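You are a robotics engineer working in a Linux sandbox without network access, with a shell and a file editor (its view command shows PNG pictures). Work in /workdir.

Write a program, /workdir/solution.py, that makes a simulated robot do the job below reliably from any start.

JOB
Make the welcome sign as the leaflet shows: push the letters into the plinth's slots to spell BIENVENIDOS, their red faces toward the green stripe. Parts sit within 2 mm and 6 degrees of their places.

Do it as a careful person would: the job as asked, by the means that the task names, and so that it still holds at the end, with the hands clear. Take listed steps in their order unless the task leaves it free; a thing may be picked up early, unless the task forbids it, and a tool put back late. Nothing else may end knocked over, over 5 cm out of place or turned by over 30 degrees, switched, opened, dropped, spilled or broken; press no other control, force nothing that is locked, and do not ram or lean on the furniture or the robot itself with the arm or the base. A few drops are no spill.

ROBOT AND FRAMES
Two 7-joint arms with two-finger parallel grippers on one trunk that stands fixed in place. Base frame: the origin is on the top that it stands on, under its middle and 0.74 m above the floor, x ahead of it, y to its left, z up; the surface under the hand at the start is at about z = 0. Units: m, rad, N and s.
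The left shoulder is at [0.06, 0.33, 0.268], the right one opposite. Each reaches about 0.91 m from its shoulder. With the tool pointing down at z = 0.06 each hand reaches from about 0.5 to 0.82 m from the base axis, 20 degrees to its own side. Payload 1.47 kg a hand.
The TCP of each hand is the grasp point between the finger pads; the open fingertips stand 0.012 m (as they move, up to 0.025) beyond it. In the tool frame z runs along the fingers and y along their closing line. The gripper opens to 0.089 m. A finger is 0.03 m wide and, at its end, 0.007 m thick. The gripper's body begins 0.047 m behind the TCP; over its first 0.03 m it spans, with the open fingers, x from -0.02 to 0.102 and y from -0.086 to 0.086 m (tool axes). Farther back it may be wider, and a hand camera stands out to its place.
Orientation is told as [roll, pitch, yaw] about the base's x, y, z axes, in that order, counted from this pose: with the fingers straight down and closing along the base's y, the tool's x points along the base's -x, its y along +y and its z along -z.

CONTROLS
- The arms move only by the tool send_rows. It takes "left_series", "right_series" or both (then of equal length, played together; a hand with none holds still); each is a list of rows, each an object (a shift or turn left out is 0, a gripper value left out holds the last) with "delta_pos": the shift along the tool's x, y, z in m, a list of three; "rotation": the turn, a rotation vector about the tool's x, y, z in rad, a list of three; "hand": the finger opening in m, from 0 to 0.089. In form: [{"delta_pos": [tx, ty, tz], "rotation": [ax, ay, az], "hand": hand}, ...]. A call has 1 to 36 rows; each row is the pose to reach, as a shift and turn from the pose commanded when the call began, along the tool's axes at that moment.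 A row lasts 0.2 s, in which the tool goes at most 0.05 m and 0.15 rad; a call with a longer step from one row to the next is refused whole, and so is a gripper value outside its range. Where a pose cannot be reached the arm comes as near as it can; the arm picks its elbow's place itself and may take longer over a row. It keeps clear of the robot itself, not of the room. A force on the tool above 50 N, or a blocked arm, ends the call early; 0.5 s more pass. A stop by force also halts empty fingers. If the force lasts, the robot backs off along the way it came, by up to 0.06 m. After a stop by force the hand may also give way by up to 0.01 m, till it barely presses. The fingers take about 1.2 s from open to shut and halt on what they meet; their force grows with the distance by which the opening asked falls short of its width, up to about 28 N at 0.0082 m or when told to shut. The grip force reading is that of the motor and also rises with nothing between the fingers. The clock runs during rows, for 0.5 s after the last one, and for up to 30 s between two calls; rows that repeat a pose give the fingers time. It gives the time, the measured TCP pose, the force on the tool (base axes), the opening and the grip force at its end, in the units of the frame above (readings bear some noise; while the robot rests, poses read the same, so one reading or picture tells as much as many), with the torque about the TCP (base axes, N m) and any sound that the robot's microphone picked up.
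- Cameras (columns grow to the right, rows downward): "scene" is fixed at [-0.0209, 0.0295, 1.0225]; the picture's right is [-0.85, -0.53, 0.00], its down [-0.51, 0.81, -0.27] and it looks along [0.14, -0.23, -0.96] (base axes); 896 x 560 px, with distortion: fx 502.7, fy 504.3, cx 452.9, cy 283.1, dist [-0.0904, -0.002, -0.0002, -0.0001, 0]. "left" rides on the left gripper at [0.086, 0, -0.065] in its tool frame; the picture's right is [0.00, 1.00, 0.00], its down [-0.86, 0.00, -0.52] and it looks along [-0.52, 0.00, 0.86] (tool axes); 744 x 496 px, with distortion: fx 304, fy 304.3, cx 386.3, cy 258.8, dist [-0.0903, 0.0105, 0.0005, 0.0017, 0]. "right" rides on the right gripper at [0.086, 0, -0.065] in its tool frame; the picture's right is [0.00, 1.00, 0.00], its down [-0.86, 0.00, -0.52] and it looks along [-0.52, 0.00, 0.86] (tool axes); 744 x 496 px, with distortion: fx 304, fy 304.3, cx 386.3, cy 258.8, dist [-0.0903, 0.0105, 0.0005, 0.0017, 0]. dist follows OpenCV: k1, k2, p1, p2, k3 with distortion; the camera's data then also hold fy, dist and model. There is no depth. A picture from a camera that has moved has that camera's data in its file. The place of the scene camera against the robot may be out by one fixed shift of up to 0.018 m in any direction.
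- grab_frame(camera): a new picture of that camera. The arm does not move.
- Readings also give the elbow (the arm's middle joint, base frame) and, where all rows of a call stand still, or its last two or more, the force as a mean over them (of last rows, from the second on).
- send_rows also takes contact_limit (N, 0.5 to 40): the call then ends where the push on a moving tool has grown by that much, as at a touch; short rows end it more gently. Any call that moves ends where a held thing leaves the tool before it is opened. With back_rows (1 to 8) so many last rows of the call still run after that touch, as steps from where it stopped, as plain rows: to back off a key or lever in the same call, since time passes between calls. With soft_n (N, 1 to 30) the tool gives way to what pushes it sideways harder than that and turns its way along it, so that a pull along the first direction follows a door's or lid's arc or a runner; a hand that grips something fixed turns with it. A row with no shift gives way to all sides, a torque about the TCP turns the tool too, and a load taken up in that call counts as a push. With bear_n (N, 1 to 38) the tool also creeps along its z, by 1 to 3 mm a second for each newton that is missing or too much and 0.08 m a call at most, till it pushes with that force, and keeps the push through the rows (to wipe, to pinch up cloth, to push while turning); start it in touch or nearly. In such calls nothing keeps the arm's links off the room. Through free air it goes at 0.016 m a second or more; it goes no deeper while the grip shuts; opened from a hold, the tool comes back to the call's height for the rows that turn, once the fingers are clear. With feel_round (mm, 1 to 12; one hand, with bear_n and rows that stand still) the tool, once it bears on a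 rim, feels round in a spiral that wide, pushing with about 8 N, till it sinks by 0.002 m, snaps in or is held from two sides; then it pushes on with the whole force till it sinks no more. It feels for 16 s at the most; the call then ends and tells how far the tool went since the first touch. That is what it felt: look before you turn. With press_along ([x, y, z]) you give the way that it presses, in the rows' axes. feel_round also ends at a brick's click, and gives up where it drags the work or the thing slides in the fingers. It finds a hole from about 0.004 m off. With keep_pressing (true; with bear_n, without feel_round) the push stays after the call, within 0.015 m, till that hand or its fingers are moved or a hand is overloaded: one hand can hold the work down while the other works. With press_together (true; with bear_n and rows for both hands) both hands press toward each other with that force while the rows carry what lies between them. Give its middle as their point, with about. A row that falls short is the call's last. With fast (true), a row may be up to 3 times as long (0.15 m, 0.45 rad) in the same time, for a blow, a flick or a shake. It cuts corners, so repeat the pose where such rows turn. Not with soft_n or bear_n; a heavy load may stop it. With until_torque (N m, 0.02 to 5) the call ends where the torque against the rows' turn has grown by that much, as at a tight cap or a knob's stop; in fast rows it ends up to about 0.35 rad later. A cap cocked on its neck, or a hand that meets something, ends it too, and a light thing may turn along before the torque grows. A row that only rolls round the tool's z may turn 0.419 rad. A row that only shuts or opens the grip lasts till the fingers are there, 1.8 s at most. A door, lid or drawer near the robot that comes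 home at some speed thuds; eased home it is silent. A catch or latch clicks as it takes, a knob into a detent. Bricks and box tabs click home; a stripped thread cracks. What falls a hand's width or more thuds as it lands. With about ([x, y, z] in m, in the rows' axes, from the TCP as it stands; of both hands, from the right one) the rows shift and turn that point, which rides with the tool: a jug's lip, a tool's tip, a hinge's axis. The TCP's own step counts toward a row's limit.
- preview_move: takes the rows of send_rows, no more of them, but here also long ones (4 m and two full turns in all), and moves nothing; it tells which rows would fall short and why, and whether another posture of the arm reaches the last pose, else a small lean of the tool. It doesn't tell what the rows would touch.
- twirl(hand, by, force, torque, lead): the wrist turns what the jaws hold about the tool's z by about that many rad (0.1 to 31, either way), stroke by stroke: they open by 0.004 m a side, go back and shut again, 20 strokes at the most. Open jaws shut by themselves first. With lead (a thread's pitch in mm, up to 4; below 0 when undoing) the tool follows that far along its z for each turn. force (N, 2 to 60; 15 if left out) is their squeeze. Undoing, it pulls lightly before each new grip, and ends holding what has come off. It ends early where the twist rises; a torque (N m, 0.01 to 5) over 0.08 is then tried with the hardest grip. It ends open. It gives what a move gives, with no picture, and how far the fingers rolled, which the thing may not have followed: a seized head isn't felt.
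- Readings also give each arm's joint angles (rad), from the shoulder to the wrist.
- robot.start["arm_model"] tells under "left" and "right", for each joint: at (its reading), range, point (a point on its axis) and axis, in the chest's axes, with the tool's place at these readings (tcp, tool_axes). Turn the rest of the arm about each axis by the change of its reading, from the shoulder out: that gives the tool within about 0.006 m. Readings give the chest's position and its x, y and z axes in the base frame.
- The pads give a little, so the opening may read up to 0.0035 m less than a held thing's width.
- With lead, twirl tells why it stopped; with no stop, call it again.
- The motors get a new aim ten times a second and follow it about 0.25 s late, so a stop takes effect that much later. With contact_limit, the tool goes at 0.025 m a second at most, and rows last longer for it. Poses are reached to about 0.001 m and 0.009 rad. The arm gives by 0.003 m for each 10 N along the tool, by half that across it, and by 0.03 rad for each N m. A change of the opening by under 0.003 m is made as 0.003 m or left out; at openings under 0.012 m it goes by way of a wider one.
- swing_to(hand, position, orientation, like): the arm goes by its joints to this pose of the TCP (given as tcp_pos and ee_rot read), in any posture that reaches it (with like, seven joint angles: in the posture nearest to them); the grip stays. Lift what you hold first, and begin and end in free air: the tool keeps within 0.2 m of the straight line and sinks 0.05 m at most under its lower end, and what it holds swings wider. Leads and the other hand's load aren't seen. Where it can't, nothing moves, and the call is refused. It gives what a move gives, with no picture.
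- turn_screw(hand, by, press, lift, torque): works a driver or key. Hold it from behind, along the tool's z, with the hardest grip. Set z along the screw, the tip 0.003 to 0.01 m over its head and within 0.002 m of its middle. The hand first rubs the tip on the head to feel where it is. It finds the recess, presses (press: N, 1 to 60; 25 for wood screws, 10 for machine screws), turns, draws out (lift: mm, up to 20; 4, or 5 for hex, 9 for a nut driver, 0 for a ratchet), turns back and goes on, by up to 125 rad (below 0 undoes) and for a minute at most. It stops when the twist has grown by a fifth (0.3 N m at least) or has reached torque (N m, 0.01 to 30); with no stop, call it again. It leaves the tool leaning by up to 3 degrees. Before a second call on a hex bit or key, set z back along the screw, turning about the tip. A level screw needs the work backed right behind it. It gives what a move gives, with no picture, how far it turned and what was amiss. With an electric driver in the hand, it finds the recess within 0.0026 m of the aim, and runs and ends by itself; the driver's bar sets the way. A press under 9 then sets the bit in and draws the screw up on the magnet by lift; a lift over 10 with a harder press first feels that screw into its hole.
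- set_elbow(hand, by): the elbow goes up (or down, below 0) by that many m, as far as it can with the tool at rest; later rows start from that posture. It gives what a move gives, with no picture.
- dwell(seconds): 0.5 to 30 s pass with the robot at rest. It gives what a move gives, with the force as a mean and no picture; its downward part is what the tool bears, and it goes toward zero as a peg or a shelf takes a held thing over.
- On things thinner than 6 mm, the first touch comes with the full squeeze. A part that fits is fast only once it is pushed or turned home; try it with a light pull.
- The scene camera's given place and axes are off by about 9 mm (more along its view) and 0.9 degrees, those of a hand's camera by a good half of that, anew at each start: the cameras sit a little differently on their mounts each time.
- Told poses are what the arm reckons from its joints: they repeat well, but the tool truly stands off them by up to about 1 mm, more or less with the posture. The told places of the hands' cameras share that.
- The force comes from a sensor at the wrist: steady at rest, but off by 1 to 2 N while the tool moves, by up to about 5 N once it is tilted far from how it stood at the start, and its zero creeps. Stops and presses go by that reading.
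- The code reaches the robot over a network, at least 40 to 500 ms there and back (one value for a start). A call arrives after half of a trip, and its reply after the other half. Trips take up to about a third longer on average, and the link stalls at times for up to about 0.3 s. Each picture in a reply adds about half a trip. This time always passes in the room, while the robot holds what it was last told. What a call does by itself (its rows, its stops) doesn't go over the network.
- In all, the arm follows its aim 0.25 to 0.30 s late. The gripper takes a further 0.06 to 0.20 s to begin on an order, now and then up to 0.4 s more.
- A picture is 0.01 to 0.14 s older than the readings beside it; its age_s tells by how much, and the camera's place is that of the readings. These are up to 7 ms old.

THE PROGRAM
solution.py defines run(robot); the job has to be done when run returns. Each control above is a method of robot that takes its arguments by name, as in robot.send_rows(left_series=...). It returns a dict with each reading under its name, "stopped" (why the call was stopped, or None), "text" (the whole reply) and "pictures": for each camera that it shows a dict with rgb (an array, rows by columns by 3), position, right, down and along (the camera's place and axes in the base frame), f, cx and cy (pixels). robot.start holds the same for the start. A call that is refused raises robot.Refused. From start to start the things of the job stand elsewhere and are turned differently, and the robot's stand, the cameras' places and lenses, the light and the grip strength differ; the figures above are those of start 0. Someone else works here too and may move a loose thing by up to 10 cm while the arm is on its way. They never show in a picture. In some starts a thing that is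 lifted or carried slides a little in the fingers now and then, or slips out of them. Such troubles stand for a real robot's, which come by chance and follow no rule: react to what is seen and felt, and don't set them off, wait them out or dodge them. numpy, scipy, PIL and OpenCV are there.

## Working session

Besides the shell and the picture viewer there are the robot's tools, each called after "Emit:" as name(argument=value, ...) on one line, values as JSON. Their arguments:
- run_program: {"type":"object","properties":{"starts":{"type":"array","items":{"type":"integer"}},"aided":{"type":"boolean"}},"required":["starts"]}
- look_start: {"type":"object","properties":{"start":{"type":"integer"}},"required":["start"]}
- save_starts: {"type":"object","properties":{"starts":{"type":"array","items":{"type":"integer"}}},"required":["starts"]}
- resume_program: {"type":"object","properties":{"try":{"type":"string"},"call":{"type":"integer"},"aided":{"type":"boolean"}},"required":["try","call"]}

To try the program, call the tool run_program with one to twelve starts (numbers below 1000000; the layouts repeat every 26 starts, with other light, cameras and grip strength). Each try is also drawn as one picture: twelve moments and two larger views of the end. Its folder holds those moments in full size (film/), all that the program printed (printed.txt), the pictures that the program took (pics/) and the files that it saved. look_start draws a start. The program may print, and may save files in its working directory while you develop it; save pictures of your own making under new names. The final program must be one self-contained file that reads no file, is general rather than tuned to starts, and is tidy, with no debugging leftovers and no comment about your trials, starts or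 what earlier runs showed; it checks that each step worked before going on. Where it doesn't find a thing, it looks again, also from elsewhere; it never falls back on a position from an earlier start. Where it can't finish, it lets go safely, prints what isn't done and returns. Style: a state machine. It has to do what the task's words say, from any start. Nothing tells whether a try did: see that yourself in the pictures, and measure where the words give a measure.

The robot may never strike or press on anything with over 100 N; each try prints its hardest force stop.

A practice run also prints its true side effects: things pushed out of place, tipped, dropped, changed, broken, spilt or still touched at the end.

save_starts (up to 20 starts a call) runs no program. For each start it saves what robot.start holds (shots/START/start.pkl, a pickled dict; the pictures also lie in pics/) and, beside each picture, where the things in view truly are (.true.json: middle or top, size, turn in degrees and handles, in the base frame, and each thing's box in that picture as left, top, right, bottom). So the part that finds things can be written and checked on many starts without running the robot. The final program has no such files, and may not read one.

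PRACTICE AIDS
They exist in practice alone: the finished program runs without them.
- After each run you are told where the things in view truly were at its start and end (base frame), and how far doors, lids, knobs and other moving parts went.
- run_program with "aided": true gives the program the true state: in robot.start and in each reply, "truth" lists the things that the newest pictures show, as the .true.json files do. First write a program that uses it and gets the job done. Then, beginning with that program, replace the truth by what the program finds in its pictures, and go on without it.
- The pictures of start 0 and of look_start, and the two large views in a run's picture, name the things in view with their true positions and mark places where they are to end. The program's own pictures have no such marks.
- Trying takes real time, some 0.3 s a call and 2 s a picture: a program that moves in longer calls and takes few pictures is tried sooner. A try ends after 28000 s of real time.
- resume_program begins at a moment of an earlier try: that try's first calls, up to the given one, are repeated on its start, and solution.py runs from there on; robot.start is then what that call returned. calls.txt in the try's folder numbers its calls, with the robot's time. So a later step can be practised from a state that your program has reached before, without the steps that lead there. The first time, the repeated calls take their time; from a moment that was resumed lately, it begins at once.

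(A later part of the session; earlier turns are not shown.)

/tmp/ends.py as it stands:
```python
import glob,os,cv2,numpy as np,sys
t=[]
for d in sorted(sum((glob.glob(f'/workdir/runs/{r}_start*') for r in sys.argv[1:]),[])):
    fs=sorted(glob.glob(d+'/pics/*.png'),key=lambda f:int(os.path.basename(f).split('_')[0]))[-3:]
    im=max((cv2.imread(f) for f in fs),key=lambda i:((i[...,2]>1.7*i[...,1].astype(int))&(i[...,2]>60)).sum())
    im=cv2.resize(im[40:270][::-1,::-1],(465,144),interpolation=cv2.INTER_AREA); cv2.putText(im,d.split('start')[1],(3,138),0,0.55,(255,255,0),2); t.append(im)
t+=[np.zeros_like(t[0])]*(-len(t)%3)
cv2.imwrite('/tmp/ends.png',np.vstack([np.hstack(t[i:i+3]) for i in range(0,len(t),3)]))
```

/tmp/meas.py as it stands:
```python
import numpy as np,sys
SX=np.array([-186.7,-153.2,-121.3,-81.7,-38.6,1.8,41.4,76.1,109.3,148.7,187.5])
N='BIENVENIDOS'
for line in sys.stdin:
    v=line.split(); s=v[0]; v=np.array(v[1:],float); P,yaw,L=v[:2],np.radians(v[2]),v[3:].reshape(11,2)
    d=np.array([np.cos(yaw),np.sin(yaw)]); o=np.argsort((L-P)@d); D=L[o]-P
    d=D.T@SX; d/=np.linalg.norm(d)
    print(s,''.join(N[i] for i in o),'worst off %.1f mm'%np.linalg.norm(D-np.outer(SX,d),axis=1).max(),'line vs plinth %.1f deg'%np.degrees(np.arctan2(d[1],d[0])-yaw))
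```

Emit:
run_program(starts=[261,263,265,267,270,273,275,277,280,281,282,283])

```text
start 261: the program ran to its end; ended at 563 s after 333 calls; force stops 0; side effects: none; picture: runs/046_start261/film.png
truly, at the start (base frame, m): sign plinth middle [0.241, -0.189, 0.019], turned -81.0 degrees; red letter b middle [0.175, -0.52, 0.043], turned -90.0 degrees; red letter i middle [0.175, 0.21, 0.043], turned -90.0 degrees; red letter e middle [0.235, 0.15, 0.043], turned -90.0 degrees; red letter n middle [0.115, -0.46, 0.043], turned -90.0 degrees; red letter v middle [0.115, 0.21, 0.043], turned -90.0 degrees; red letter e middle [0.235, -0.52, 0.043], turned -90.0 degrees; red letter n middle [0.175, 0.15, 0.043], turned -90.0 degrees; red letter i middle [0.175, -0.46, 0.043], turned -90.0 degrees; red letter d middle [0.115, -0.52, 0.043], turned -90.0 degrees; red letter o middle [0.235, 0.21, 0.043], turned -90.0 degrees; red letter s middle [0.115, 0.15, 0.043], turned -90.0 degrees; leaflet middle [0.465, -0.161, 0.133], turned -99.0 degrees
truly, at the end (base frame, m): sign plinth middle [0.241, -0.189, 0.019], turned -81.0 degrees; red letter b middle [0.212, -0.004, 0.063], turned -82.0 degrees; red letter i middle [0.217, -0.037, 0.063], turned -81.0 degrees; red letter e middle [0.222, -0.069, 0.063], turned -81.0 degrees; red letter n middle [0.247, -0.229, 0.063], turned -81.0 degrees; red letter v middle [0.235, -0.15, 0.063], turned -81.0 degrees; red letter e middle [0.241, -0.19, 0.063], turned -81.0 degrees; red letter n middle [0.228, -0.108, 0.063], turned -81.0 degrees; red letter i middle [0.253, -0.264, 0.063], turned -81.0 degrees; red letter d middle [0.258, -0.297, 0.063], turned -81.0 degrees; red letter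 o middle [0.264, -0.336, 0.063], turned -81.0 degrees; red letter s middle [0.27, -0.374, 0.063], turned -81.0 degrees; handle bar middle [0.075, 0.62, 0.018], turned -90.0 degrees
The sign is done.

start 263: the program ran to its end; ended at 587 s after 354 calls; force stops 0; side effects: none; picture: runs/046_start263/film.png
truly, at the start (base frame, m): sign plinth middle [0.26, -0.15, 0.019], turned 81.0 degrees; red letter b middle [0.175, -0.52, 0.043], turned -90.0 degrees; red letter i middle [0.175, 0.21, 0.043], turned -90.0 degrees; red letter e middle [0.235, 0.15, 0.043], turned -90.0 degrees; red letter n middle [0.115, -0.46, 0.043], turned -90.0 degrees; red letter v middle [0.115, 0.21, 0.043], turned -90.0 degrees; red letter e middle [0.235, -0.52, 0.043], turned -90.0 degrees; red letter n middle [0.175, 0.15, 0.043], turned -90.0 degrees; red letter i middle [0.175, -0.46, 0.043], turned -90.0 degrees; red letter d middle [0.115, -0.52, 0.043], turned -90.0 degrees; red letter o middle [0.235, 0.21, 0.043], turned -90.0 degrees; red letter s middle [0.115, 0.15, 0.043], turned -90.0 degrees; leaflet middle [0.48, -0.135, 0.133], turned -85.0 degrees
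truly, at the end (base frame, m): sign plinth middle [0.26, -0.15, 0.019], turned 81.0 degrees; red letter b middle [0.231, -0.335, 0.063], turned 81.0 degrees; red letter i middle [0.272, -0.075, 0.063], turned 81.0 degrees; red letter e middle [0.26, -0.148, 0.063], turned 81.0 degrees; red letter n middle [0.267, -0.109, 0.063], turned 81.0 degrees; red letter v middle [0.254, -0.188, 0.063], turned 81.0 degrees; red letter e middle [0.241, -0.27, 0.063], turned 81.0 degrees; red letter n middle [0.247, -0.231, 0.063], turned 81.0 degrees; red letter i middle [0.236, -0.302, 0.063], turned 81.0 degrees; red letter d middle [0.277, -0.042, 0.063], turned 81.0 degrees; red letter o middle [0.283, -0.003, 0.063], turned 81.0 degrees; red letter s middle [0.29, 0.035, 0.063], turned 81.0 degrees; handle bar middle [0.075, 0.62, 0.018], turned -90.0 degrees
The sign is done.

start 265: the program ran to its end; ended at 555 s after 332 calls; force stops 0; side effects: none; picture: runs/046_start265/film.png
truly, at the start (base frame, m): sign plinth middle [0.217, -0.172, 0.019], turned -80.0 degrees; red letter b middle [0.175, -0.52, 0.043], turned -90.0 degrees; red letter i middle [0.175, 0.21, 0.043], turned -90.0 degrees; red letter e middle [0.235, 0.15, 0.043], turned -90.0 degrees; red letter n middle [0.115, -0.46, 0.043], turned -90.0 degrees; red letter v middle [0.115, 0.21, 0.043], turned -90.0 degrees; red letter e middle [0.235, -0.52, 0.043], turned -90.0 degrees; red letter n middle [0.175, 0.15, 0.043], turned -90.0 degrees; red letter i middle [0.175, -0.46, 0.043], turned -90.0 degrees; red letter d middle [0.115, -0.52, 0.043], turned -90.0 degrees; red letter o middle [0.235, 0.21, 0.043], turned -90.0 degrees; red letter s middle [0.115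, 0.15, 0.043], turned -90.0 degrees; leaflet middle [0.512, -0.183, 0.133], turned -87.0 degrees
truly, at the end (base frame, m): sign plinth middle [0.217, -0.172, 0.019], turned -80.0 degrees; red letter b middle [0.185, 0.012, 0.063], turned -80.0 degrees; red letter i middle [0.191, -0.021, 0.063], turned -80.0 degrees; red letter e middle [0.196, -0.052, 0.063], turned -80.0 degrees; red letter v middle [0.21, -0.134, 0.063], turned -80.0 degrees; red letter n middle [0.203, -0.091, 0.063], turned -80.0 degrees; red letter d middle [0.236, -0.279, 0.063], turned -80.0 degrees; red letter o middle [0.243, -0.318, 0.063], turned -80.0 degrees; red letter s middle [0.249, -0.356, 0.063], turned -81.0 degrees
The sign is done.

start 267: the program ran to its end; ended at 649 s after 333 calls; force stops 0; side effects: none; picture: runs/046_start267/film.png
truly, at the start (base frame, m): sign plinth middle [0.233, -0.206, 0.019], turned -78.0 degrees; red letter b middle [0.175, -0.52, 0.043], turned -90.0 degrees; red letter i middle [0.175, 0.21, 0.043], turned -90.0 degrees; red letter e middle [0.235, 0.15, 0.043], turned -90.0 degrees; red letter n middle [0.115, -0.46, 0.043], turned -90.0 degrees; red letter v middle [0.115, 0.21, 0.043], turned -90.0 degrees; red letter e middle [0.235, -0.52, 0.043], turned -90.0 degrees; red letter n middle [0.175, 0.15, 0.043], turned -90.0 degrees; red letter i middle [0.175, -0.46, 0.043], turned -90.0 degrees; red letter d middle [0.115, -0.52, 0.043], turned -90.0 degrees; red letter o middle [0.235, 0.21, 0.043], turned -90.0 degrees; red letter s middle [0.115, 0.15, 0.043], turned -90.0 degrees; leaflet middle [0.482, -0.258, 0.133], turned -95.0 degrees
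truly, at the end (base frame, m): sign plinth middle [0.233, -0.206, 0.019], turned -78.0 degrees; red letter b middle [0.196, -0.023, 0.063], turned -78.0 degrees; red letter i middle [0.203, -0.056, 0.063], turned -78.0 degrees; red letter e middle [0.209, -0.087, 0.063], turned -78.0 degrees; red letter n middle [0.242, -0.247, 0.063], turned -79.0 degrees; red letter v middle [0.226, -0.168, 0.063], turned -78.0 degrees; red letter e middle [0.234, -0.208, 0.063], turned -79.0 degrees; red letter n middle [0.217, -0.126, 0.063], turned -79.0 degrees; red letter i middle [0.249, -0.281, 0.063], turned -78.0 degrees; red letter d middle [0.256, -0.313, 0.063], turned -78.0 degrees; red letter o middle [0.264, -0.352, 0.063], turned -78.0 degrees; red letter s middle [0.271, -0.39, 0.063], turned -78.0 degrees
The sign is done.

start 270: the program ran to its end; ended at 598 s after 364 calls; force stops 0; side effects: none; picture: runs/046_start270/film.png
truly, at the start (base frame, m): sign plinth middle [0.217, -0.147, 0.019], turned 99.0 degrees; red letter b middle [0.175, -0.52, 0.043], turned -90.0 degrees; red letter i middle [0.175, 0.21, 0.043], turned -90.0 degrees; red letter e middle [0.235, 0.15, 0.043], turned -90.0 degrees; red letter n middle [0.115, -0.46, 0.043], turned -90.0 degrees; red letter v middle [0.115, 0.21, 0.043], turned -90.0 degrees; red letter e middle [0.235, -0.52, 0.043], turned -90.0 degrees; red letter n middle [0.175, 0.15, 0.043], turned -90.0 degrees; red letter i middle [0.175, -0.46, 0.043], turned -90.0 degrees; red letter d middle [0.115, -0.52, 0.043], turned -90.0 degrees; red letter o middle [0.235, 0.21, 0.043], turned -90.0 degrees; red letter s middle [0.115, 0.15, 0.043], turned -90.0 degrees; leaflet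 middle [0.469, -0.11, 0.133], turned -106.0 degrees
truly, at the end (base frame, m): sign plinth middle [0.217, -0.147, 0.019], turned 99.0 degrees; red letter b middle [0.246, -0.331, 0.063], turned 99.0 degrees; red letter i middle [0.205, -0.072, 0.063], turned 99.0 degrees; red letter e middle [0.236, -0.267, 0.063], turned 99.0 degrees; red letter n middle [0.211, -0.106, 0.063], turned 99.0 degrees; red letter v middle [0.223, -0.185, 0.063], turned 99.0 degrees; red letter e middle [0.217, -0.145, 0.063], turned 99.0 degrees; red letter n middle [0.23, -0.228, 0.063], turned 99.0 degrees; red letter i middle [0.241, -0.298, 0.063], turned 99.0 degrees; red letter d middle [0.2, -0.039, 0.063], turned 99.0 degrees; red letter o middle [0.194, 0.0, 0.063], turned 99.0 degrees; red letter s middle [0.188, 0.039, 0.063], turned 99.0 degrees; handle bar middle [0.075, 0.62, 0.018], turned -90.0 degrees
The sign is done.

start 273: the program ran to its end; ended at 602 s after 346 calls; force stops 0; side effects: none; picture: runs/046_start273/film.png
truly, at the start (base frame, m): sign plinth middle [0.203, -0.192, 0.019], turned -86.0 degrees; red letter b middle [0.175, -0.52, 0.043], turned -90.0 degrees; red letter i middle [0.175, 0.21, 0.043], turned -90.0 degrees; red letter e middle [0.235, 0.15, 0.043], turned -90.0 degrees; red letter n middle [0.115, -0.46, 0.043], turned -90.0 degrees; red letter v middle [0.115, 0.21, 0.043], turned -90.0 degrees; red letter e middle [0.235, -0.52, 0.043], turned -90.0 degrees; red letter n middle [0.175, 0.15, 0.043], turned -90.0 degrees; red letter i middle [0.175, -0.46, 0.043], turned -90.0 degrees; red letter d middle [0.115, -0.52, 0.043], turned -90.0 degrees; red letter o middle [0.235, 0.21, 0.043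], turned -90.0 degrees; red letter s middle [0.115, 0.15, 0.043], turned -90.0 degrees; leaflet middle [0.469, -0.221, 0.133], turned -97.0 degrees
truly, at the end (base frame, m): sign plinth middle [0.203, -0.192, 0.019], turned -86.0 degrees; red letter b middle [0.191, -0.006, 0.063], turned -87.0 degrees; red letter i middle [0.193, -0.039, 0.063], turned -86.0 degrees; red letter e middle [0.196, -0.071, 0.063], turned -87.0 degrees; red letter n middle [0.206, -0.233, 0.063], turned -87.0 degrees; red letter v middle [0.201, -0.154, 0.063], turned -86.0 degrees; red letter e middle [0.204, -0.194, 0.063], turned -86.0 degrees; red letter n middle [0.198, -0.111, 0.063], turned -86.0 degrees; red letter i middle [0.209, -0.268, 0.063], turned -86.0 degrees; red letter d middle [0.211, -0.301, 0.063], turned -86.0 degrees; red letter o middle [0.213, -0.341, 0.063], turned -86.0 degrees; red letter s middle [0.216, -0.379, 0.063], turned -86.0 degrees; handle bar middle [0.075, 0.62, 0.018], turned -90.0 degrees
The sign is done.

start 275: the program ran to its end; ended at 625 s after 373 calls; force stops 0; side effects: none; picture: runs/046_start275/film.png
truly, at the start (base frame, m): sign plinth middle [0.206, -0.207, 0.019], turned 89.0 degrees; red letter b middle [0.175, -0.52, 0.043], turned -90.0 degrees; red letter i middle [0.175, 0.21, 0.043], turned -90.0 degrees; red letter e middle [0.235, 0.15, 0.043], turned -90.0 degrees; red letter n middle [0.115, -0.46, 0.043], turned -90.0 degrees; red letter v middle [0.115, 0.21, 0.043], turned -90.0 degrees; red letter e middle [0.235, -0.52, 0.043], turned -90.0 degrees; red letter n middle [0.175, 0.15, 0.043], turned -90.0 degrees; red letter i middle [0.175, -0.46, 0.043], turned -90.0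 degrees; red letter d middle [0.115, -0.52, 0.043], turned -90.0 degrees; red letter o middle [0.235, 0.21, 0.043], turned -90.0 degrees; red letter s middle [0.115, 0.15, 0.043], turned -90.0 degrees; leaflet middle [0.409, -0.225, 0.133], turned -98.0 degrees
truly, at the end (base frame, m): sign plinth middle [0.206, -0.207, 0.019], turned 89.0 degrees; red letter b middle [0.203, -0.394, 0.063], turned 89.0 degrees; red letter i middle [0.207, -0.131, 0.063], turned 89.0 degrees; red letter e middle [0.204, -0.329, 0.063], turned 89.0 degrees; red letter n middle [0.206, -0.166, 0.063], turned 89.0 degrees; red letter v middle [0.205, -0.246, 0.063], turned 89.0 degrees; red letter e middle [0.206, -0.206, 0.063], turned 89.0 degrees; red letter n middle [0.205, -0.289, 0.063], turned 89.0 degrees; red letter i middle [0.203, -0.361, 0.063], turned 89.0 degrees; red letter d middle [0.208, -0.098, 0.063], turned 89.0 degrees; red letter o middle [0.208, -0.059, 0.063], turned 89.0 degrees; red letter s middle [0.209, -0.02, 0.063], turned 89.0 degrees; handle bar middle [0.075, 0.62, 0.018], turned -90.0 degrees
The sign is done.

start 277: the program ran to its end; ended at 554 s after 344 calls; force stops 0; side effects: none; picture: runs/046_start277/film.png
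truly, at the start (base frame, m): sign plinth middle [0.221, -0.197, 0.019], turned -90.0 degrees; red letter b middle [0.175, -0.52, 0.043], turned -90.0 degrees; red letter i middle [0.175, 0.21, 0.043], turned -90.0 degrees; red letter e middle [0.235, 0.15, 0.043], turned -90.0 degrees; red letter n middle [0.115, -0.46, 0.043], turned -90.0 degrees; red letter v middle [0.115, 0.21, 0.043], turned -90.0 degrees; red letter e middle [0.235, -0.52, 0.043], turned -90.0 degrees; red letter n middle [0.175, 0.15, 0.043], turned -90.0 degrees; red letter i middle [0.175, -0.46, 0.043], turned -90.0 degrees; red letter d middle [0.115, -0.52, 0.043], turned -90.0 degrees; red letter o middle [0.235, 0.21, 0.043], turned -90.0 degrees; red letter s middle [0.115, 0.15, 0.043], turned -90.0 degrees; leaflet middle [0.417, -0.258, 0.133], turned -90.0 degrees
truly, at the end (base frame, m): sign plinth middle [0.221, -0.197, 0.019], turned -90.0 degrees; red letter b middle [0.22, -0.01, 0.063], turned -90.0 degrees; red letter i middle [0.22, -0.044, 0.063], turned -90.0 degrees; red letter e middle [0.22, -0.076, 0.063], turned -90.0 degrees; red letter n middle [0.221, -0.239, 0.063], turned -90.0 degrees; red letter v middle [0.221, -0.159, 0.063], turned -89.0 degrees; red letter e middle [0.221, -0.199, 0.063], turned -90.0 degrees; red letter n middle [0.221, -0.115, 0.063], turned -90.0 degrees; red letter i middle [0.221, -0.273, 0.063], turned -90.0 degrees; red letter d middle [0.221, -0.307, 0.063], turned -90.0 degrees; red letter o middle [0.221, -0.346, 0.063], turned -90.0 degrees; red letter s middle [0.221, -0.385, 0.063], turned -90.0 degrees; handle bar middle [0.075, 0.62, 0.018], turned -90.0 degrees
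The sign is done.

start 280: the program ran to its end; ended at 880 s after 478 calls; force stops 0; side effects: none; picture: runs/046_start280/film.png
truly, at the start (base frame, m): sign plinth middle [0.233, -0.187, 0.019], turned -89.0 degrees; red letter b middle [0.175, -0.52, 0.043], turned -90.0 degrees; red letter i middle [0.175, 0.21, 0.043], turned -90.0 degrees; red letter e middle [0.235, 0.15, 0.043], turned -90.0 degrees; red letter n middle [0.115, -0.46, 0.043], turned -90.0 degrees; red letter v middle [0.115, 0.21, 0.043], turned -90.0 degrees; red letter e middle [0.235, -0.52, 0.043], turned -90.0 degrees; red letter n middle [0.175, 0.15, 0.043], turned -90.0 degrees; red letter i middle [0.175, -0.46, 0.043], turned -90.0 degrees; red letter d middle [0.115, -0.52, 0.043], turned -90.0 degrees; red letter o middle [0.235, 0.21, 0.043], turned -90.0 degrees; red letter s middle [0.115, 0.15, 0.043], turned -90.0 degrees; leaflet middle [0.482, -0.108, 0.133], turned -85.0 degrees
truly, at the end (base frame, m): sign plinth middle [0.233, -0.187, 0.019], turned -89.0 degrees; red letter b middle [0.231, 0.0, 0.063], turned -90.0 degrees; red letter i middle [0.231, -0.034, 0.063], turned -89.0 degrees; red letter e middle [0.231, -0.066, 0.063], turned -90.0 degrees; red letter n middle [0.233, -0.229, 0.063], turned -89.0 degrees; red letter v middle [0.232, -0.149, 0.063], turned -89.0 degrees; red letter e middle [0.233, -0.189, 0.063], turned -89.0 degrees; red letter n middle [0.232, -0.106, 0.063], turned -89.0 degrees; red letter i middle [0.233, -0.263, 0.063], turned -90.0 degrees; red letter d middle [0.234, -0.296, 0.063], turned -90.0 degrees; red letter o middle [0.234, -0.336, 0.063], turned -89.0 degrees; red letter s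 middle [0.234, -0.375, 0.063], turned -89.0 degrees; handle bar middle [0.075, 0.62, 0.018], turned -90.0 degrees
PICK: the right hand was stopped short
The B has to be put down and gripped afresh.
PICK: the right hand was stopped short
The sign is done.

start 281: the program ran to its end; ended at 565 s after 341 calls; force stops 0; side effects: none; picture: runs/046_start281/film.png
truly, at the start (base frame, m): sign plinth middle [0.219, -0.164, 0.019], turned -90.0 degrees; red letter b middle [0.175, -0.52, 0.043], turned -90.0 degrees; red letter i middle [0.175, 0.21, 0.043], turned -90.0 degrees; red letter e middle [0.235, 0.15, 0.043], turned -90.0 degrees; red letter n middle [0.115, -0.46, 0.043], turned -90.0 degrees; red letter v middle [0.115, 0.21, 0.043], turned -90.0 degrees; red letter e middle [0.235, -0.52, 0.043], turned -90.0 degrees; red letter n middle [0.175, 0.15, 0.043], turned -90.0 degrees; red letter i middle [0.175, -0.46, 0.043], turned -90.0 degrees; red letter d middle [0.115, -0.52, 0.043], turned -90.0 degrees; red letter o middle [0.235, 0.21, 0.043], turned -90.0 degrees; red letter s middle [0.115, 0.15, 0.043], turned -90.0 degrees; leaflet middle [0.489, -0.161, 0.133], turned -99.0 degrees
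truly, at the end (base frame, m): sign plinth middle [0.219, -0.164, 0.019], turned -90.0 degrees; red letter b middle [0.219, 0.023, 0.063], turned -90.0 degrees; red letter i middle [0.219, -0.01, 0.063], turned -90.0 degrees; red letter e middle [0.219, -0.043, 0.063], turned -90.0 degrees; red letter n middle [0.219, -0.205, 0.063], turned -90.0 degrees; red letter v middle [0.219, -0.125, 0.063], turned -90.0 degrees; red letter e middle [0.219, -0.166, 0.063], turned -90.0 degrees; red letter n middle [0.219, -0.082, 0.063], turned -90.0 degrees; red letter i middle [0.219, -0.24, 0.063], turned -90.0 degrees; red letter d middle [0.219, -0.273, 0.063], turned -90.0 degrees; red letter o middle [0.219, -0.312, 0.063], turned -90.0 degrees; red letter s middle [0.219, -0.351, 0.063], turned -90.0 degrees; handle bar middle [0.075, 0.62, 0.018], turned -90.0 degrees
The sign is done.

start 282: the program ran to its end; ended at 774 s after 416 calls; force stops 0; side effects: none; picture: runs/046_start282/film.png
truly, at the start (base frame, m): sign plinth middle [0.222, -0.167, 0.019], turned -93.0 degrees; red letter b middle [0.175, -0.52, 0.043], turned -90.0 degrees; red letter i middle [0.175, 0.21, 0.043], turned -90.0 degrees; red letter e middle [0.235, 0.15, 0.043], turned -90.0 degrees; red letter n middle [0.115, -0.46, 0.043], turned -90.0 degrees; red letter v middle [0.115, 0.21, 0.043], turned -90.0 degrees; red letter e middle [0.235, -0.52, 0.043], turned -90.0 degrees; red letter n middle [0.175, 0.15, 0.043], turned -90.0 degrees; red letter i middle [0.175, -0.46, 0.043], turned -90.0 degrees; red letter d middle [0.115, -0.52, 0.043], turned -90.0 degrees; red letter o middle [0.235, 0.21, 0.043], turned -90.0 degrees; red letter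 s middle [0.115, 0.15, 0.043], turned -90.0 degrees; leaflet middle [0.445, -0.179, 0.133], turned -87.0 degrees
truly, at the end (base frame, m): sign plinth middle [0.222, -0.167, 0.019], turned -93.0 degrees; red letter b middle [0.231, 0.02, 0.063], turned -93.0 degrees; red letter i middle [0.23, -0.013, 0.063], turned -93.0 degrees; red letter e middle [0.228, -0.045, 0.063], turned -93.0 degrees; red letter n middle [0.22, -0.208, 0.063], turned -93.0 degrees; red letter v middle [0.224, -0.128, 0.063], turned -93.0 degrees; red letter e middle [0.222, -0.168, 0.063], turned -93.0 degrees; red letter n middle [0.226, -0.085, 0.063], turned -93.0 degrees; red letter i middle [0.218, -0.243, 0.063], turned -93.0 degrees; red letter d middle [0.216, -0.276, 0.063], turned -93.0 degrees; red letter o middle [0.214, -0.315, 0.063], turned -93.0 degrees; red letter s middle [0.212, -0.354, 0.063], turned -93.0 degrees; handle bar middle [0.075, 0.62, 0.018], turned -90.0 degrees
CARRY: the right arm was stopped on its way
The sign is done.

start 283: the program ran to its end; ended at 555 s after 334 calls; force stops 0; side effects: none; picture: runs/046_start283/film.png
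truly, at the start (base frame, m): sign plinth middle [0.223, -0.179, 0.019], turned -89.0 degrees; red letter b middle [0.175, -0.52, 0.043], turned -90.0 degrees; red letter i middle [0.175, 0.21, 0.043], turned -90.0 degrees; red letter e middle [0.235, 0.15, 0.043], turned -90.0 degrees; red letter n middle [0.115, -0.46, 0.043], turned -90.0 degrees; red letter v middle [0.115, 0.21, 0.043], turned -90.0 degrees; red letter e middle [0.235, -0.52, 0.043], turned -90.0 degrees; red letter n middle [0.175, 0.15, 0.043], turned -90.0 degrees; red letter i middle [0.175, -0.46, 0.043], turned -90.0 degrees; red letter d middle [0.115, -0.52, 0.043], turned -90.0 degrees; red letter o middle [0.235, 0.21, 0.043], turned -90.0 degrees; red letter s middle [0.115, 0.15, 0.043], turned -90.0 degrees; leaflet middle [0.442, -0.127, 0.133], turned -94.0 degrees
truly, at the end (base frame, m): sign plinth middle [0.223, -0.179, 0.019], turned -89.0 degrees; red letter b middle [0.22, 0.008, 0.063], turned -89.0 degrees; red letter i middle [0.22, -0.026, 0.063], turned -89.0 degrees; red letter e middle [0.221, -0.057, 0.063], turned -89.0 degrees; red letter n middle [0.223, -0.22, 0.063], turned -89.0 degrees; red letter v middle [0.222, -0.14, 0.063], turned -89.0 degrees; red letter e middle [0.223, -0.181, 0.063], turned -89.0 degrees; red letter n middle [0.221, -0.097, 0.063], turned -89.0 degrees; red letter i middle [0.224, -0.255, 0.063], turned -89.0 degrees; red letter d middle [0.224, -0.288, 0.063], turned -89.0 degrees; red letter o middle [0.225, -0.327, 0.063], turned -89.0 degrees; red letter s middle [0.225, -0.366, 0.063], turned -89.0 degrees; handle bar middle [0.075, 0.62, 0.018], turned -90.0 degrees
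The sign is done.
```

```bash
cd /workdir && python3 /tmp/meas.py <<'EOF'
261 241 -189 -81 212 -4 217 -37 222 -69 247 -229 235 -150 241 -190 228 -108 253 -264 258 -297 264 -336 270 -374
263 260 -150 81 231 -335 272 -75 260 -148 267 -109 254 -188 241 -270 247 -231 236 -302 277 -42 283 -3 290 35
267 233 -206 -78 196 -23 203 -56 209 -87 242 -247 226 -168 234 -208 217 -126 249 -281 256 -313 264 -352 271 -390
270 217 -147 99 246 -331 205 -72 236 -267 211 -106 223 -185 217 -145 230 -228 241 -298 200 -39 194 0 188 39
273 203 -192 -86 191 -6 193 -39 196 -71 206 -233 201 -154 204 -194 198 -111 209 -268 211 -301 213 -341 216 -379
275 206 -207 89 203 -394 207 -131 204 -329 206 -166 205 -246 206 -206 205 -289 203 -361 208 -98 208 -59 209 -20
277 221 -197 -90 220 -10 220 -44 220 -76 221 -239 221 -159 221 -199 221 -115 221 -273 221 -307 221 -346 221 -385
280 233 -187 -89 231 0 231 -34 231 -66 233 -229 232 -149 233 -189 232 -106 233 -263 234 -296 234 -336 234 -375
281 219 -164 -90 219 23 219 -10 219 -43 219 -205 219 -125 219 -166 219 -82 219 -240 219 -273 219 -312 219 -351
282 222 -167 -93 231 20 230 -13 228 -45 220 -208 224 -128 222 -168 226 -85 218 -243 216 -276 214 -315 212 -354
283 223 -179 -89 220 8 220 -26 221 -57 223 -220 222 -140 223 -181 221 -97 224 -255 224 -288 225 -327 225 -366
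EOF
python3 /tmp/ends.py 046; head -3 runs/046_start282/calls.txt | cut -c1-300; grep -n -i -E 'stop|left the|thud' runs/046_start282/calls.txt | cut -c1-250 | head -40
```

```text
261 BIENVENIDOS worst off 1.0 mm line vs plinth -0.1 deg
263 BIENVENIDOS worst off 0.7 mm line vs plinth -0.0 deg
267 BIENVENIDOS worst off 1.1 mm line vs plinth -0.4 deg
270 BIENVENIDOS worst off 0.8 mm line vs plinth -0.1 deg
273 BIENVENIDOS worst off 1.1 mm line vs plinth -0.2 deg
275 BIENVENIDOS worst off 1.0 mm line vs plinth 0.1 deg
277 BIENVENIDOS worst off 0.8 mm line vs plinth 0.2 deg
280 BIENVENIDOS worst off 0.9 mm line vs plinth -0.5 deg
281 BIENVENIDOS worst off 0.8 mm line vs plinth 0.0 deg
282 BIENVENIDOS worst off 1.0 mm line vs plinth 0.0 deg
283 BIENVENIDOS worst off 0.9 mm line vs plinth -0.2 deg
1 1.7 s send_rows
2 3.1 s send_rows
3 5.5 s send_rows
```

View /tmp/ends.png

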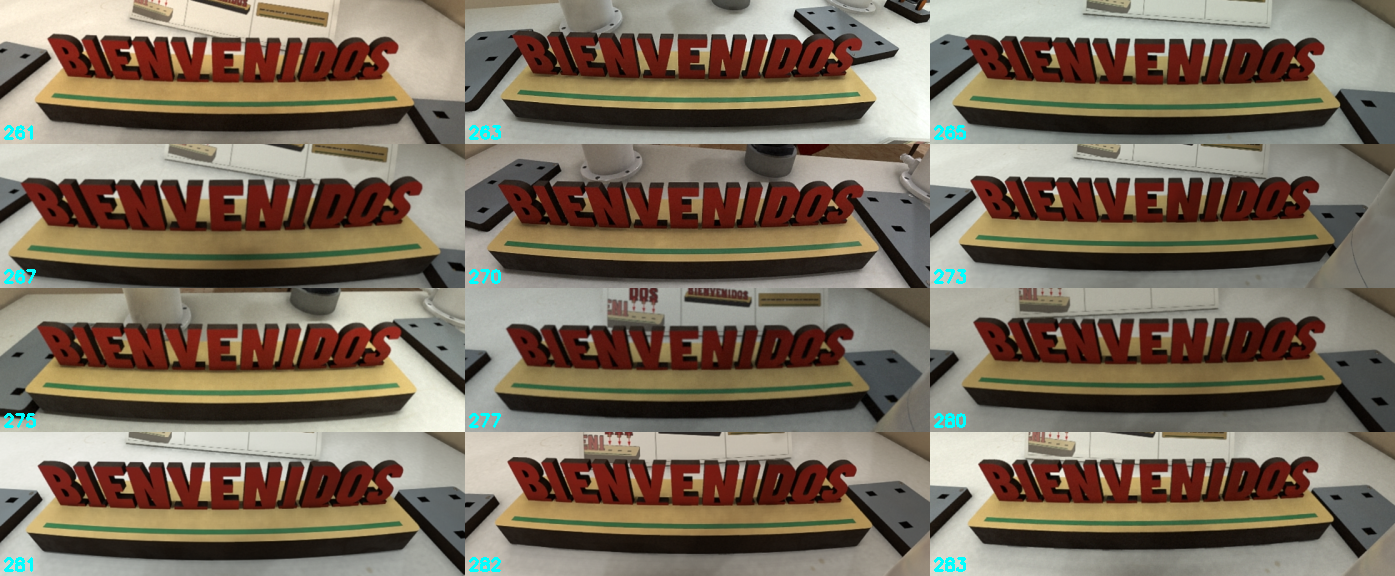

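View /workdir/runs/046_start282/film.png

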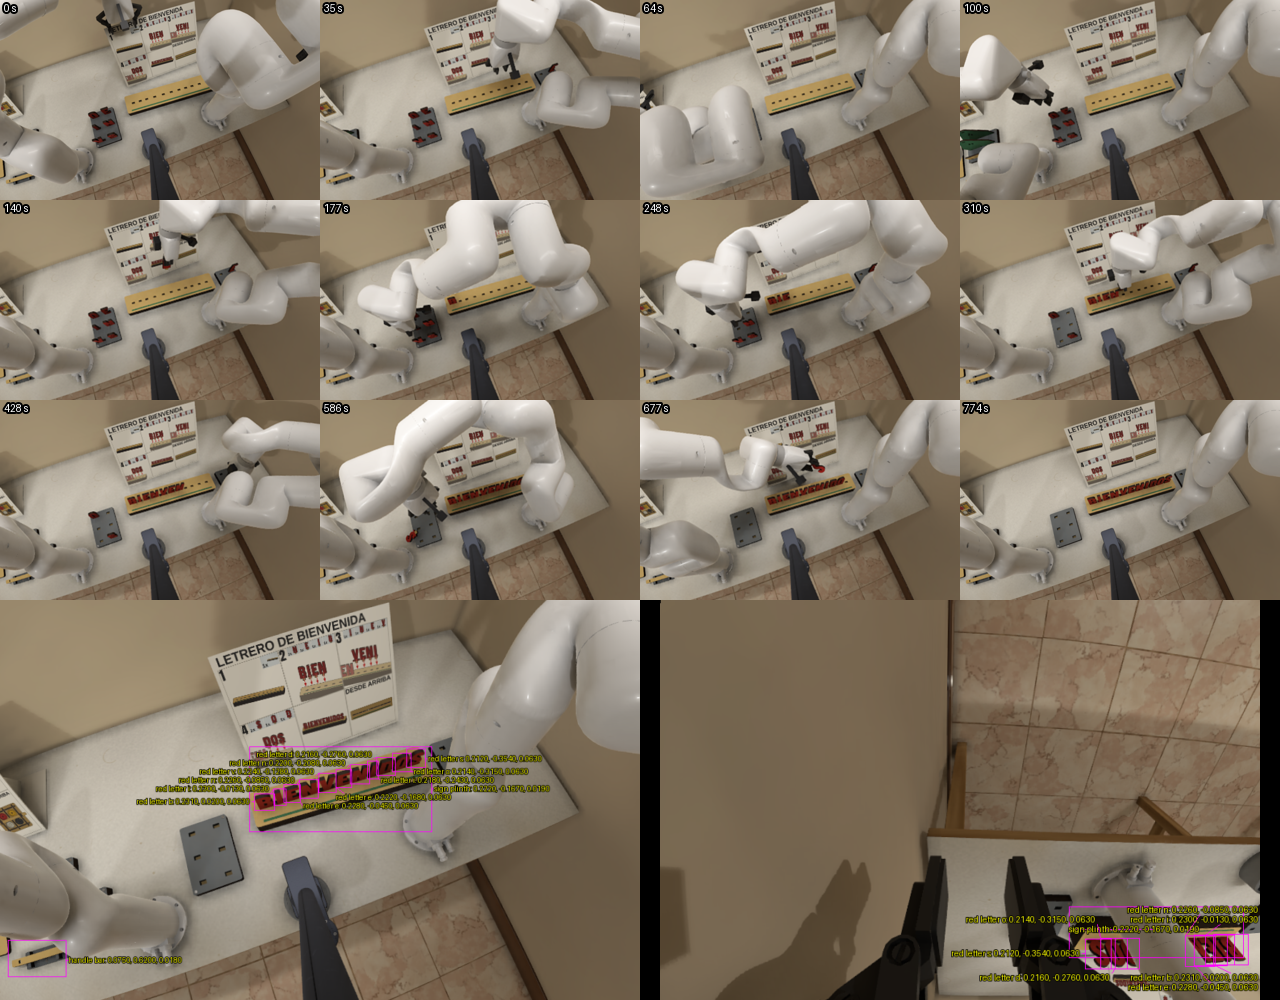

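```bash
cd /workdir && ls runs/046_start282/pics/*.png | xargs -n1 basename | sort -n | tr '\n' ' '; echo; echo; awk '{printf "%s:%s:%s ", $1,$2,substr($4,1,6)}' runs/046_start282/calls.txt | fold -w 4000; echo; grep -n "stopped on its way" -B25 -A12 solution.py | head -120
```

```text
000_left.png 000_right.png 000_scene.png 011_left.png 025_right.png 029_right.png 034_right.png 044_left.png 049_left.png 053_left.png 058_left.png 062_left.png 065_left.png 075_right.png 078_right.png 082_right.png 088_right.png 100_right.png 105_right.png 120_right.png 131_right.png 135_right.png 147_right.png 157_right.png 162_right.png 173_right.png 183_right.png 187_right.png 198_right.png 208_right.png 213_right.png 227_right.png 237_right.png 241_right.png 258_right.png 267_right.png 272_right.png 282_right.png 292_right.png 296_right.png 307_right.png 317_right.png 321_right.png 333_right.png 344_right.png 349_right.png 359_right.png 373_right.png 377_right.png 381_right.png 387_right.png 390_right.png 395_right.png 399_right.png 424_left.png 448_right.png 452_right.png 463_right.png 

1:1.7:send_r 2:3.1:send_r 3:5.5:send_r 4:7.3:send_r 5:9.1:swing_ 6:10.8:swing_ 7:12.6:swing_ 8:13.8:dwell 9:14.0:grab_f 10:17.6:swing_ 11:20.1:swing_ 12:23.3:swing_ 13:25.7:swing_ 14:27.0:swing_ 15:28.9:swing_ 16:30.8:swing_ 17:34.6:swing_ 18:35.9:dwell 19:36.1:grab_f 20:39.0:swing_ 21:40.2:dwell 22:40.4:grab_f 23:42.8:swing_ 24:46.3:swing_ 25:47.5:dwell 26:47.7:grab_f 27:54.1:swing_ 28:56.8:swing_ 29:63.8:swing_ 30:66.1:swing_ 31:68.8:swing_ 32:70.1:dwell 33:70.3:grab_f 34:72.4:swing_ 35:74.1:swing_ 36:75.3:dwell 37:75.5:grab_f 38:78.4:swing_ 39:79.7:dwell 40:79.9:grab_f 41:86.5:swing_ 42:88.4:swing_ 43:89.7:dwell 44:89.9:grab_f 45:92.4:swing_ 46:93.6:dwell 47:93.8:grab_f 48:95.4:swing_ 49:96.7:dwell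 50:96.9:grab_f 51:100.2:swing_ 52:102.5:swing_ 53:105.8:swing_ 54:107.6:swing_ 55:111.1:swing_ 56:112.3:dwell 57:112.6:grab_f 58:115.0:swing_ 59:116.2:dwell 60:116.5:grab_f 61:117.9:swing_ 62:119.1:dwell 63:119.3:grab_f 64:122.2:swing_ 65:124.9:swing_ 66:125.8:send_r 67:127.1:dwell 68:127.3:grab_f 69:128.8:send_r 70:131.2:send_r 71:132.8:send_r 72:134.6:send_r 73:137.0:send_r 74:140.4:swing_ 75:141.9:swing_ 76:143.1:send_r 77:144.3:dwell 78:144.5:grab_f 79:148.5:send_r 80:151.2:send_r 81:152.5:dwell 82:152.7:grab_f 83:153.8:send_r 84:156.3:send_r 85:158.4:send_r 86:159.4:send_r 87:160.3:send_r 88:163.6:send_r 89:165.6:send_r 90:167.4:send_r 91:169.0:send_r 92:172.3:swing_ 93:173.3:send_r 94:174.5:dwell 95:174.7:grab_f 96:177.0:send_r 97:179.4:send_r 98:181.0:send_r 99:182.8:send_r 100:184.4:send_r 101:186.3:swing_ 102:187.5:send_r 103:188.7:dwell 104:188.9:grab_f 105:192.8:send_r 106:195.3:send_r 107:196.6:dwell 108:196.8:grab_f 109:197.9:send_r 110:199.6:send_r 111:203.0:send_r 112:204.9:send_r 113:206.7:send_r 114:208.3:send_r 115:210.6:swing_ 116:211.6:send_r 117:212.8:dwell 118:213.0:grab_f 119:214.5:send_r 120:216.9:send_r 121:218.5:send_r 122:220.3:send_r 123:221.8:send_r 124:223.7:swing_ 125:224.8:send_r 126:226.1:dwell 127:226.3:grab_f 128:230.1:send_r 129:232.8:send_r 130:234.0:dwell 131:234.2:grab_f 132:235.4:send_r 133:237.0:send_r 134:240.5:send_r 135:242.5:send_r 136:244.3:send_r 137:245.9:send_r 138:248.3:swing_ 139:249.3:send_r 140:250.5:dwell 141:250.7:grab_f 142:252.4:send_r 143:254.8:send_r 144:256.3:send_r 145:258.1:send_r 146:259.8:send_r 147:261.6:swing_ 148:262.8:send_r 149:264.1:dwell 150:264.3:grab_f 151:268.1:send_r 152:270.6:send_r 153:271.9:dwell 154:272.1:grab_f 155:273.2:send_r 156:274.9:send_r 157:278.3:send_r 158:280.3:send_r 159:282.1:send_r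 160:283.7:send_r 161:286.9:swing_ 162:288.7:send_r 163:289.9:dwell 164:290.1:grab_f 165:291.7:send_r 166:294.0:send_r 167:295.6:send_r 168:297.4:send_r 169:299.0:send_r 170:301.3:swing_ 171:302.5:send_r 172:303.7:dwell 173:303.9:grab_f 174:307.8:send_r 175:310.2:send_r 176:311.4:dwell 177:311.7:grab_f 178:312.8:send_r 179:314.5:send_r 180:317.9:send_r 181:319.9:send_r 182:321.9:send_r 183:323.5:send_r 184:326.9:swing_ 185:330.3:swing_ 186:332.0:swing_ 187:333.4:swing_ 188:334.4:send_r 189:335.6:dwell 190:335.8:grab_f 191:337.3:send_r 192:339.7:send_r 193:341.3:send_r 194:343.1:send_r 195:344.7:send_r 196:346.8:swing_ 197:348.0:send_r 198:349.2:dwell 199:349.4:grab_f 200:353.3:send_r 201:355.7:send_r 202:356.9:dwell 203:357.1:grab_f 204:358.3:send_r 205:359.9:send_r 206:363.1:send_r 207:365.1:send_r 208:366.9:send_r 209:368.5:send_r 210:371.3:swing_ 211:374.0:swing_ 212:377.9:swing_ 213:380.4:swing_ 214:382.2:swing_ 215:384.6:swing_ 216:385.6:send_r 217:386.8:dwell 218:387.1:grab_f 219:388.6:send_r 220:390.9:send_r 221:392.5:send_r 222:394.3:send_r 223:395.9:send_r 224:398.1:swing_ 225:399.3:send_r 226:400.6:dwell 227:400.8:grab_f 228:404.6:send_r 229:407.1:send_r 230:408.3:dwell 231:408.5:grab_f 232:409.6:send_r 233:411.3:send_r 234:413.6:send_r 235:415.5:send_r 236:417.3:send_r 237:418.9:send_r 238:421.2:swing_ 239:422.2:send_r 240:423.4:dwell 241:423.6:grab_f 242:425.2:send_r 243:427.5:send_r 244:429.1:send_r 245:430.9:send_r 246:432.5:send_r 247:434.2:swing_
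 248:435.4:send_r 249:436.6:dwell 250:436.8:grab_f 251:440.6:send_r 252:443.1:send_r 253:444.3:dwell 254:444.5:grab_f 255:445.6:send_r 256:447.3:send_r 257:450.5:send_r 258:452.5:send_r 259:454.5:send_r 260:456.1:send_r 261:458.8:swing_ 262:459.8:send_r 263:461.0:dwell 264:461.2:grab_f 265:462.7:send_r 266:465.1:send_r 267:466.7:send_r 268:468.5:send_r 269:470.1:send_r 270:472.0:swing_ 271:473.2:send_r 272:474.4:dwell 273:474.7:grab_f 274:478.5:send_r 275:481.0:send_r 276:482.2:dwell 277:482.5:grab_f 278:483.6:send_r 279:485.3:send_r 280:488.5:send_r 281:490.5:send_r 282:492.3:send_r 283:493.9:send_r 284:497.1:swing_ 285:498.9:swing_ 286:499.9:send_r 287:501.2:dwell 288:501.4:grab_f 289:502.9:send_r 290:505.3:send_r 291:506.9:send_r 292:508.4:send_r 293:510.0:send_r 294:512.6:swing_ 295:515.0:swing_ 296:516.5:swing_ 297:517.7:send_r 298:519.0:dwell 299:519.2:grab_f 300:523.0:send_r 301:525.5:send_r 302:526.7:dwell 303:527.0:grab_f 304:528.1:send_r 305:529.8:send_r 306:533.2:send_r 307:535.2:send_r 308:537.0:send_r 309:538.6:send_r 310:542.1:swing_ 311:543.9:send_r 312:545.1:dwell 313:545.4:grab_f 314:546.9:send_r 315:549.3:send_r 316:550.9:send_r 317:552.6:send_r 318:554.2:send_r 319:556.2:swing_ 320:557.6:send_r 321:558.6:send_r 322:560.0:send_r 323:562.9:swing_ 324:564.4:swing_ 325:565.6:dwell 326:565.8:grab_f 327:568.9:swing_ 328:570.1:swing_ 329:571.3:dwell 330:571.5:grab_f 331:574.4:swing_ 332:575.9:swing_ 333:577.1:dwell 334:577.3:grab_f 335:581.4:swing_ 336:583.6:swing_ 337:584.9:swing_ 338:586.1:dwell 339:586.4:grab_f 340:591.0:swing_ 341:592.2:dwell 342:592.4:grab_f 343:597.9:swing_ 344:600.3:swing_ 345:602.0:swing_ 346:603.2:dwell 347:603.4:grab_f 348:606.7:swing_ 349:608.0:swing_ 350:609.2:dwell 351:609.4:grab_f 352:642.3:swing_ 353:645.7:swing_ 354:648.2:swing_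 355:649.5:swing_ 356:652.9:swing_ 357:655.4:swing_ 358:657.9:swing_ 359:659.3:send_r 360:664.4:send_r 361:666.8:send_r 362:668.4:send_r 363:670.2:send_r 364:671.8:send_r 365:673.9:swing_ 366:676.6:swing_ 367:679.0:send_r 368:681.2:swing_ 369:683.3:swing_ 370:684.5:dwell 371:684.8:grab_f 372:687.8:swing_ 373:689.8:swing_ 374:692.0:swing_ 375:695.6:swing_ 376:697.2:swing_ 377:698.2:send_r 378:699.6:send_r 379:702.4:send_r 380:704.2:send_r 381:705.5:send_r 382:707.1:send_r 383:708.5:send_r 384:715.2:swing_ 385:717.4:swing_ 386:720.1:swing_ 387:723.1:swing_ 388:726.4:swing_ 389:727.9:swing_ 390:730.5:swing_ 391:732.4:swing_ 392:733.6:send_r 393:734.9:dwell 394:735.1:grab_f 395:738.9:send_r 396:741.5:send_r 397:742.7:dwell 398:742.9:grab_f 399:744.0:send_r 400:745.7:send_r 401:749.0:send_r 402:750.9:send_r 403:752.8:send_r 404:754.4:send_r 405:756.6:swing_ 406:759.1:swing_ 407:760.4:dwell 408:760.6:grab_f 409:762.3:send_r 410:764.5:swing_ 411:768.2:swing_ 412:771.0:swing_ 413:774.1:swing_ 
1583-        self.aim = self.tool
1584-
1585-    def bear(self, force, **options):
1586-        self.send([{}] * 6, bear_n=force, **options)
1587-        self.aim = self.tool
1588-
1589-    def grip(self, opening):
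1590-        self.send([{"hand": opening}])
1591-
1592-    def swing(self, joints, splits=2):
1593-        """Swings to a posture; in halves, and at last by rows, where the controller finds no way."""
1594-        target = tool_at(self.hand, joints)
1595-        angles = Rotation.from_matrix(target[:3, :3] @ TOOL_DOWN).as_euler("xyz")
1596-        try:
1597-            reply = self.cell.call("swing_to", hand=self.hand, position=target[:3, 3].tolist(),
1598-                                   orientation=angles.tolist(), like=joints.tolist())
1599-        except Setback:
1600-            if splits:
1601-                self.swing((self.joints + joints) / 2, splits - 1)
1602-                self.swing(joints, splits - 1)
1603-            else:
1604-                self.go(target)
1605-            return
1606-        if reply["stopped"] or apart(self.tool, target)[0] > 0.005:
1607-            self.aim = self.tool
1608:            raise Setback(f"the {self.hand} arm was stopped on its way")
1609-        self.aim = self.perch = target
1610-
1611-    def travel(self, joints):
1612-        """Swings to a posture by a clear way, which is planned afresh where the controller has left it."""
1613-        if abs(joints - self.joints).max() < 0.01:
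1614-            return
1615-        for _ in range(4):
1616-            route = self.cell.space.route(self.hand, self.joints, joints, self.other.joints)
1617-            while route:
1618-                via = route.pop(0)
1619-                self.swing(via)
1620-                if not route:
```

```bash
cd /workdir && ls runs/046_start280/pics/*.png | xargs -n1 basename | sort -n | tr '\n' ' '; echo; grep -n "gripped afresh" -B22 -A16 solution.py | head -120; grep -n "was stopped short" -B14 -A4 solution.py | head -80
```

```text
000_left.png 000_right.png 000_scene.png 011_left.png 024_right.png 028_right.png 033_right.png 045_left.png 049_left.png 053_left.png 058_left.png 062_left.png 065_left.png 074_right.png 078_right.png 081_right.png 087_right.png 101_right.png 109_right.png 113_right.png 118_right.png 124_right.png 127_right.png 132_right.png 135_right.png 157_right.png 161_right.png 164_right.png 167_right.png 173_right.png 186_right.png 208_left.png 212_left.png 232_right.png 246_right.png 250_right.png 255_right.png 259_right.png 263_right.png 276_right.png 281_right.png 291_right.png 301_right.png 305_right.png 315_right.png 325_right.png 329_right.png 339_right.png 349_right.png 353_right.png 363_right.png 373_right.png 377_right.png 391_right.png 400_right.png 404_right.png 415_right.png 424_right.png 428_right.png 439_right.png 448_right.png 452_right.png 463_right.png 474_right.png 478_right.png 488_right.png 500_right.png 504_right.png 522_right.png 
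2302-                options.append((merit.max(), tool, starts[merit.argmax()]))
2303-                if len(options) > 3:
2304-                    break
2305-        if not options:
2306-            raise Setback("there is no free place on the bench")
2307-        return max(options, key=lambda option: option[0])[1:]
2308-
2309-    def set_down(self):
2310-        arm, (tool, joints) = self.arm, self.plan_laying()
2311-        arm.travel(joints)
2312-        arm.go(raised(tool, 0.035))
2313-        arm.reach(raised(tool, -0.008), 0.003, contact_limit=3)
2314-        arm.go(raised(arm.aim, 0.001))
2315-        arm.grip(min(arm.gap + 0.016, WIDEST))
2316-        self.let_go()
2317-        arm.go(backed(arm.aim, 0.05), 0.01)
2318-        arm.rise(HOVER_HEIGHT)
2319-        arm.grip(OPENING)
2320-
2321-    def lay_down(self):
2322-        """Puts a letter down, to pick it up afresh.  If it kept failing, another one may be lying in its way."""
2323-        hindered = self.fumbles >= MOST_FUMBLES
2324:        self.note_setback(f"The {self.letter.glyph.name} has to be put down and gripped afresh.")
2325-        self.set_down()
2326-        return State.INSPECT if hindered else State.FIND_LEAFLET
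2327-
2328-    # ----- The end -----
2329-
2330-    def face_picture(self, place):
2331-        """A picture of the red side of a place on the plinth, with the plinth's pose in it; or None."""
2332-        heading = np.arctan2(place[1, 1], place[0, 1])
2333-        views = [view(apply(place, LETTER_MIDDLE), heading + aside, np.radians(slant), distance)
2334-                 for aside, slant, distance in product((0, -0.4, 0.4), (45, 38, 30), (0.23, 0.2, 0.26))]
2335-        for hand in (self.arm.hand, self.arm.other.hand):
2336-            picture = self.engage(hand).look_from(views)
2337-            if picture:
2338-                seen = fit_plinth(picture, self.plinth, self.empty)
2339-                return picture, guess_plinth([picture], self.empty) if seen is None else seen
2340-        return None, None
1562-        """Moves the tool straight toward a pose.  Returns whether it got there."""
1563-        move = inverse(self.aim) @ target
1564-        shift, turn = move[:3, 3], turn_of(move)
1565-        count = int(np.clip(np.ceil(max(np.linalg.norm(shift) / step, np.linalg.norm(turn) / ROW_TURN)), 1, MOST_ROWS))
1566-        reply = self.send([{"delta_pos": (shift * k / count).tolist(), "rotation": (turn * k / count).tolist()}
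1567-                           for k in range(1, count + 1)], **options)
1568-        distance, angle = apart(self.tool, target)
1569-        arrived = not reply["stopped"] and distance < 0.004 and angle < 0.04
1570-        self.aim = target if arrived else self.tool
1571-        return arrived
1572-
1573-    def go(self, target, step=ROW_SHIFT, **options):
1574-        """Moves the tool straight to a pose."""
1575-        if not self.reach(target, step, **options):
1576:            raise Setback(f"the {self.hand} hand was stopped short")
1577-
1578-    def rise(self, height):
1579-        """Lifts the tool to about this height: straight up, or else back to where it came down from."""
1580-        self.reach(raised(self.aim, max(height - self.aim[2, 3], 0)))
```

```bash
cd /workdir && python3 - <<'EOF'
import cv2,numpy as np
def mont(d,names,out):
    t=[]
    for n in names:
        im=cv2.resize(cv2.imread(f'{d}/pics/{n}.png'),(465,310),interpolation=cv2.INTER_AREA)
        cv2.putText(im,n,(3,20),0,0.6,(255,255,0),2); t.append(im)
    t+=[np.zeros_like(t[0])]*(-len(t)%3)
    cv2.imwrite(out,np.vstack([np.hstack(t[i:i+3]) for i in range(0,len(t),3)]))
mont('runs/046_start282',['359_right','373_right','377_right','381_right','387_right','395_right','399_right','424_left','448_right'],'/tmp/a282.png')
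mont('runs/046_start280',['087_right','101_right','109_right','113_right','124_right','132_right','157_right','164_right','173_right','186_right','208_left','232_right'],'/tmp/a280.png')
EOF
```

```text
(no output)
```

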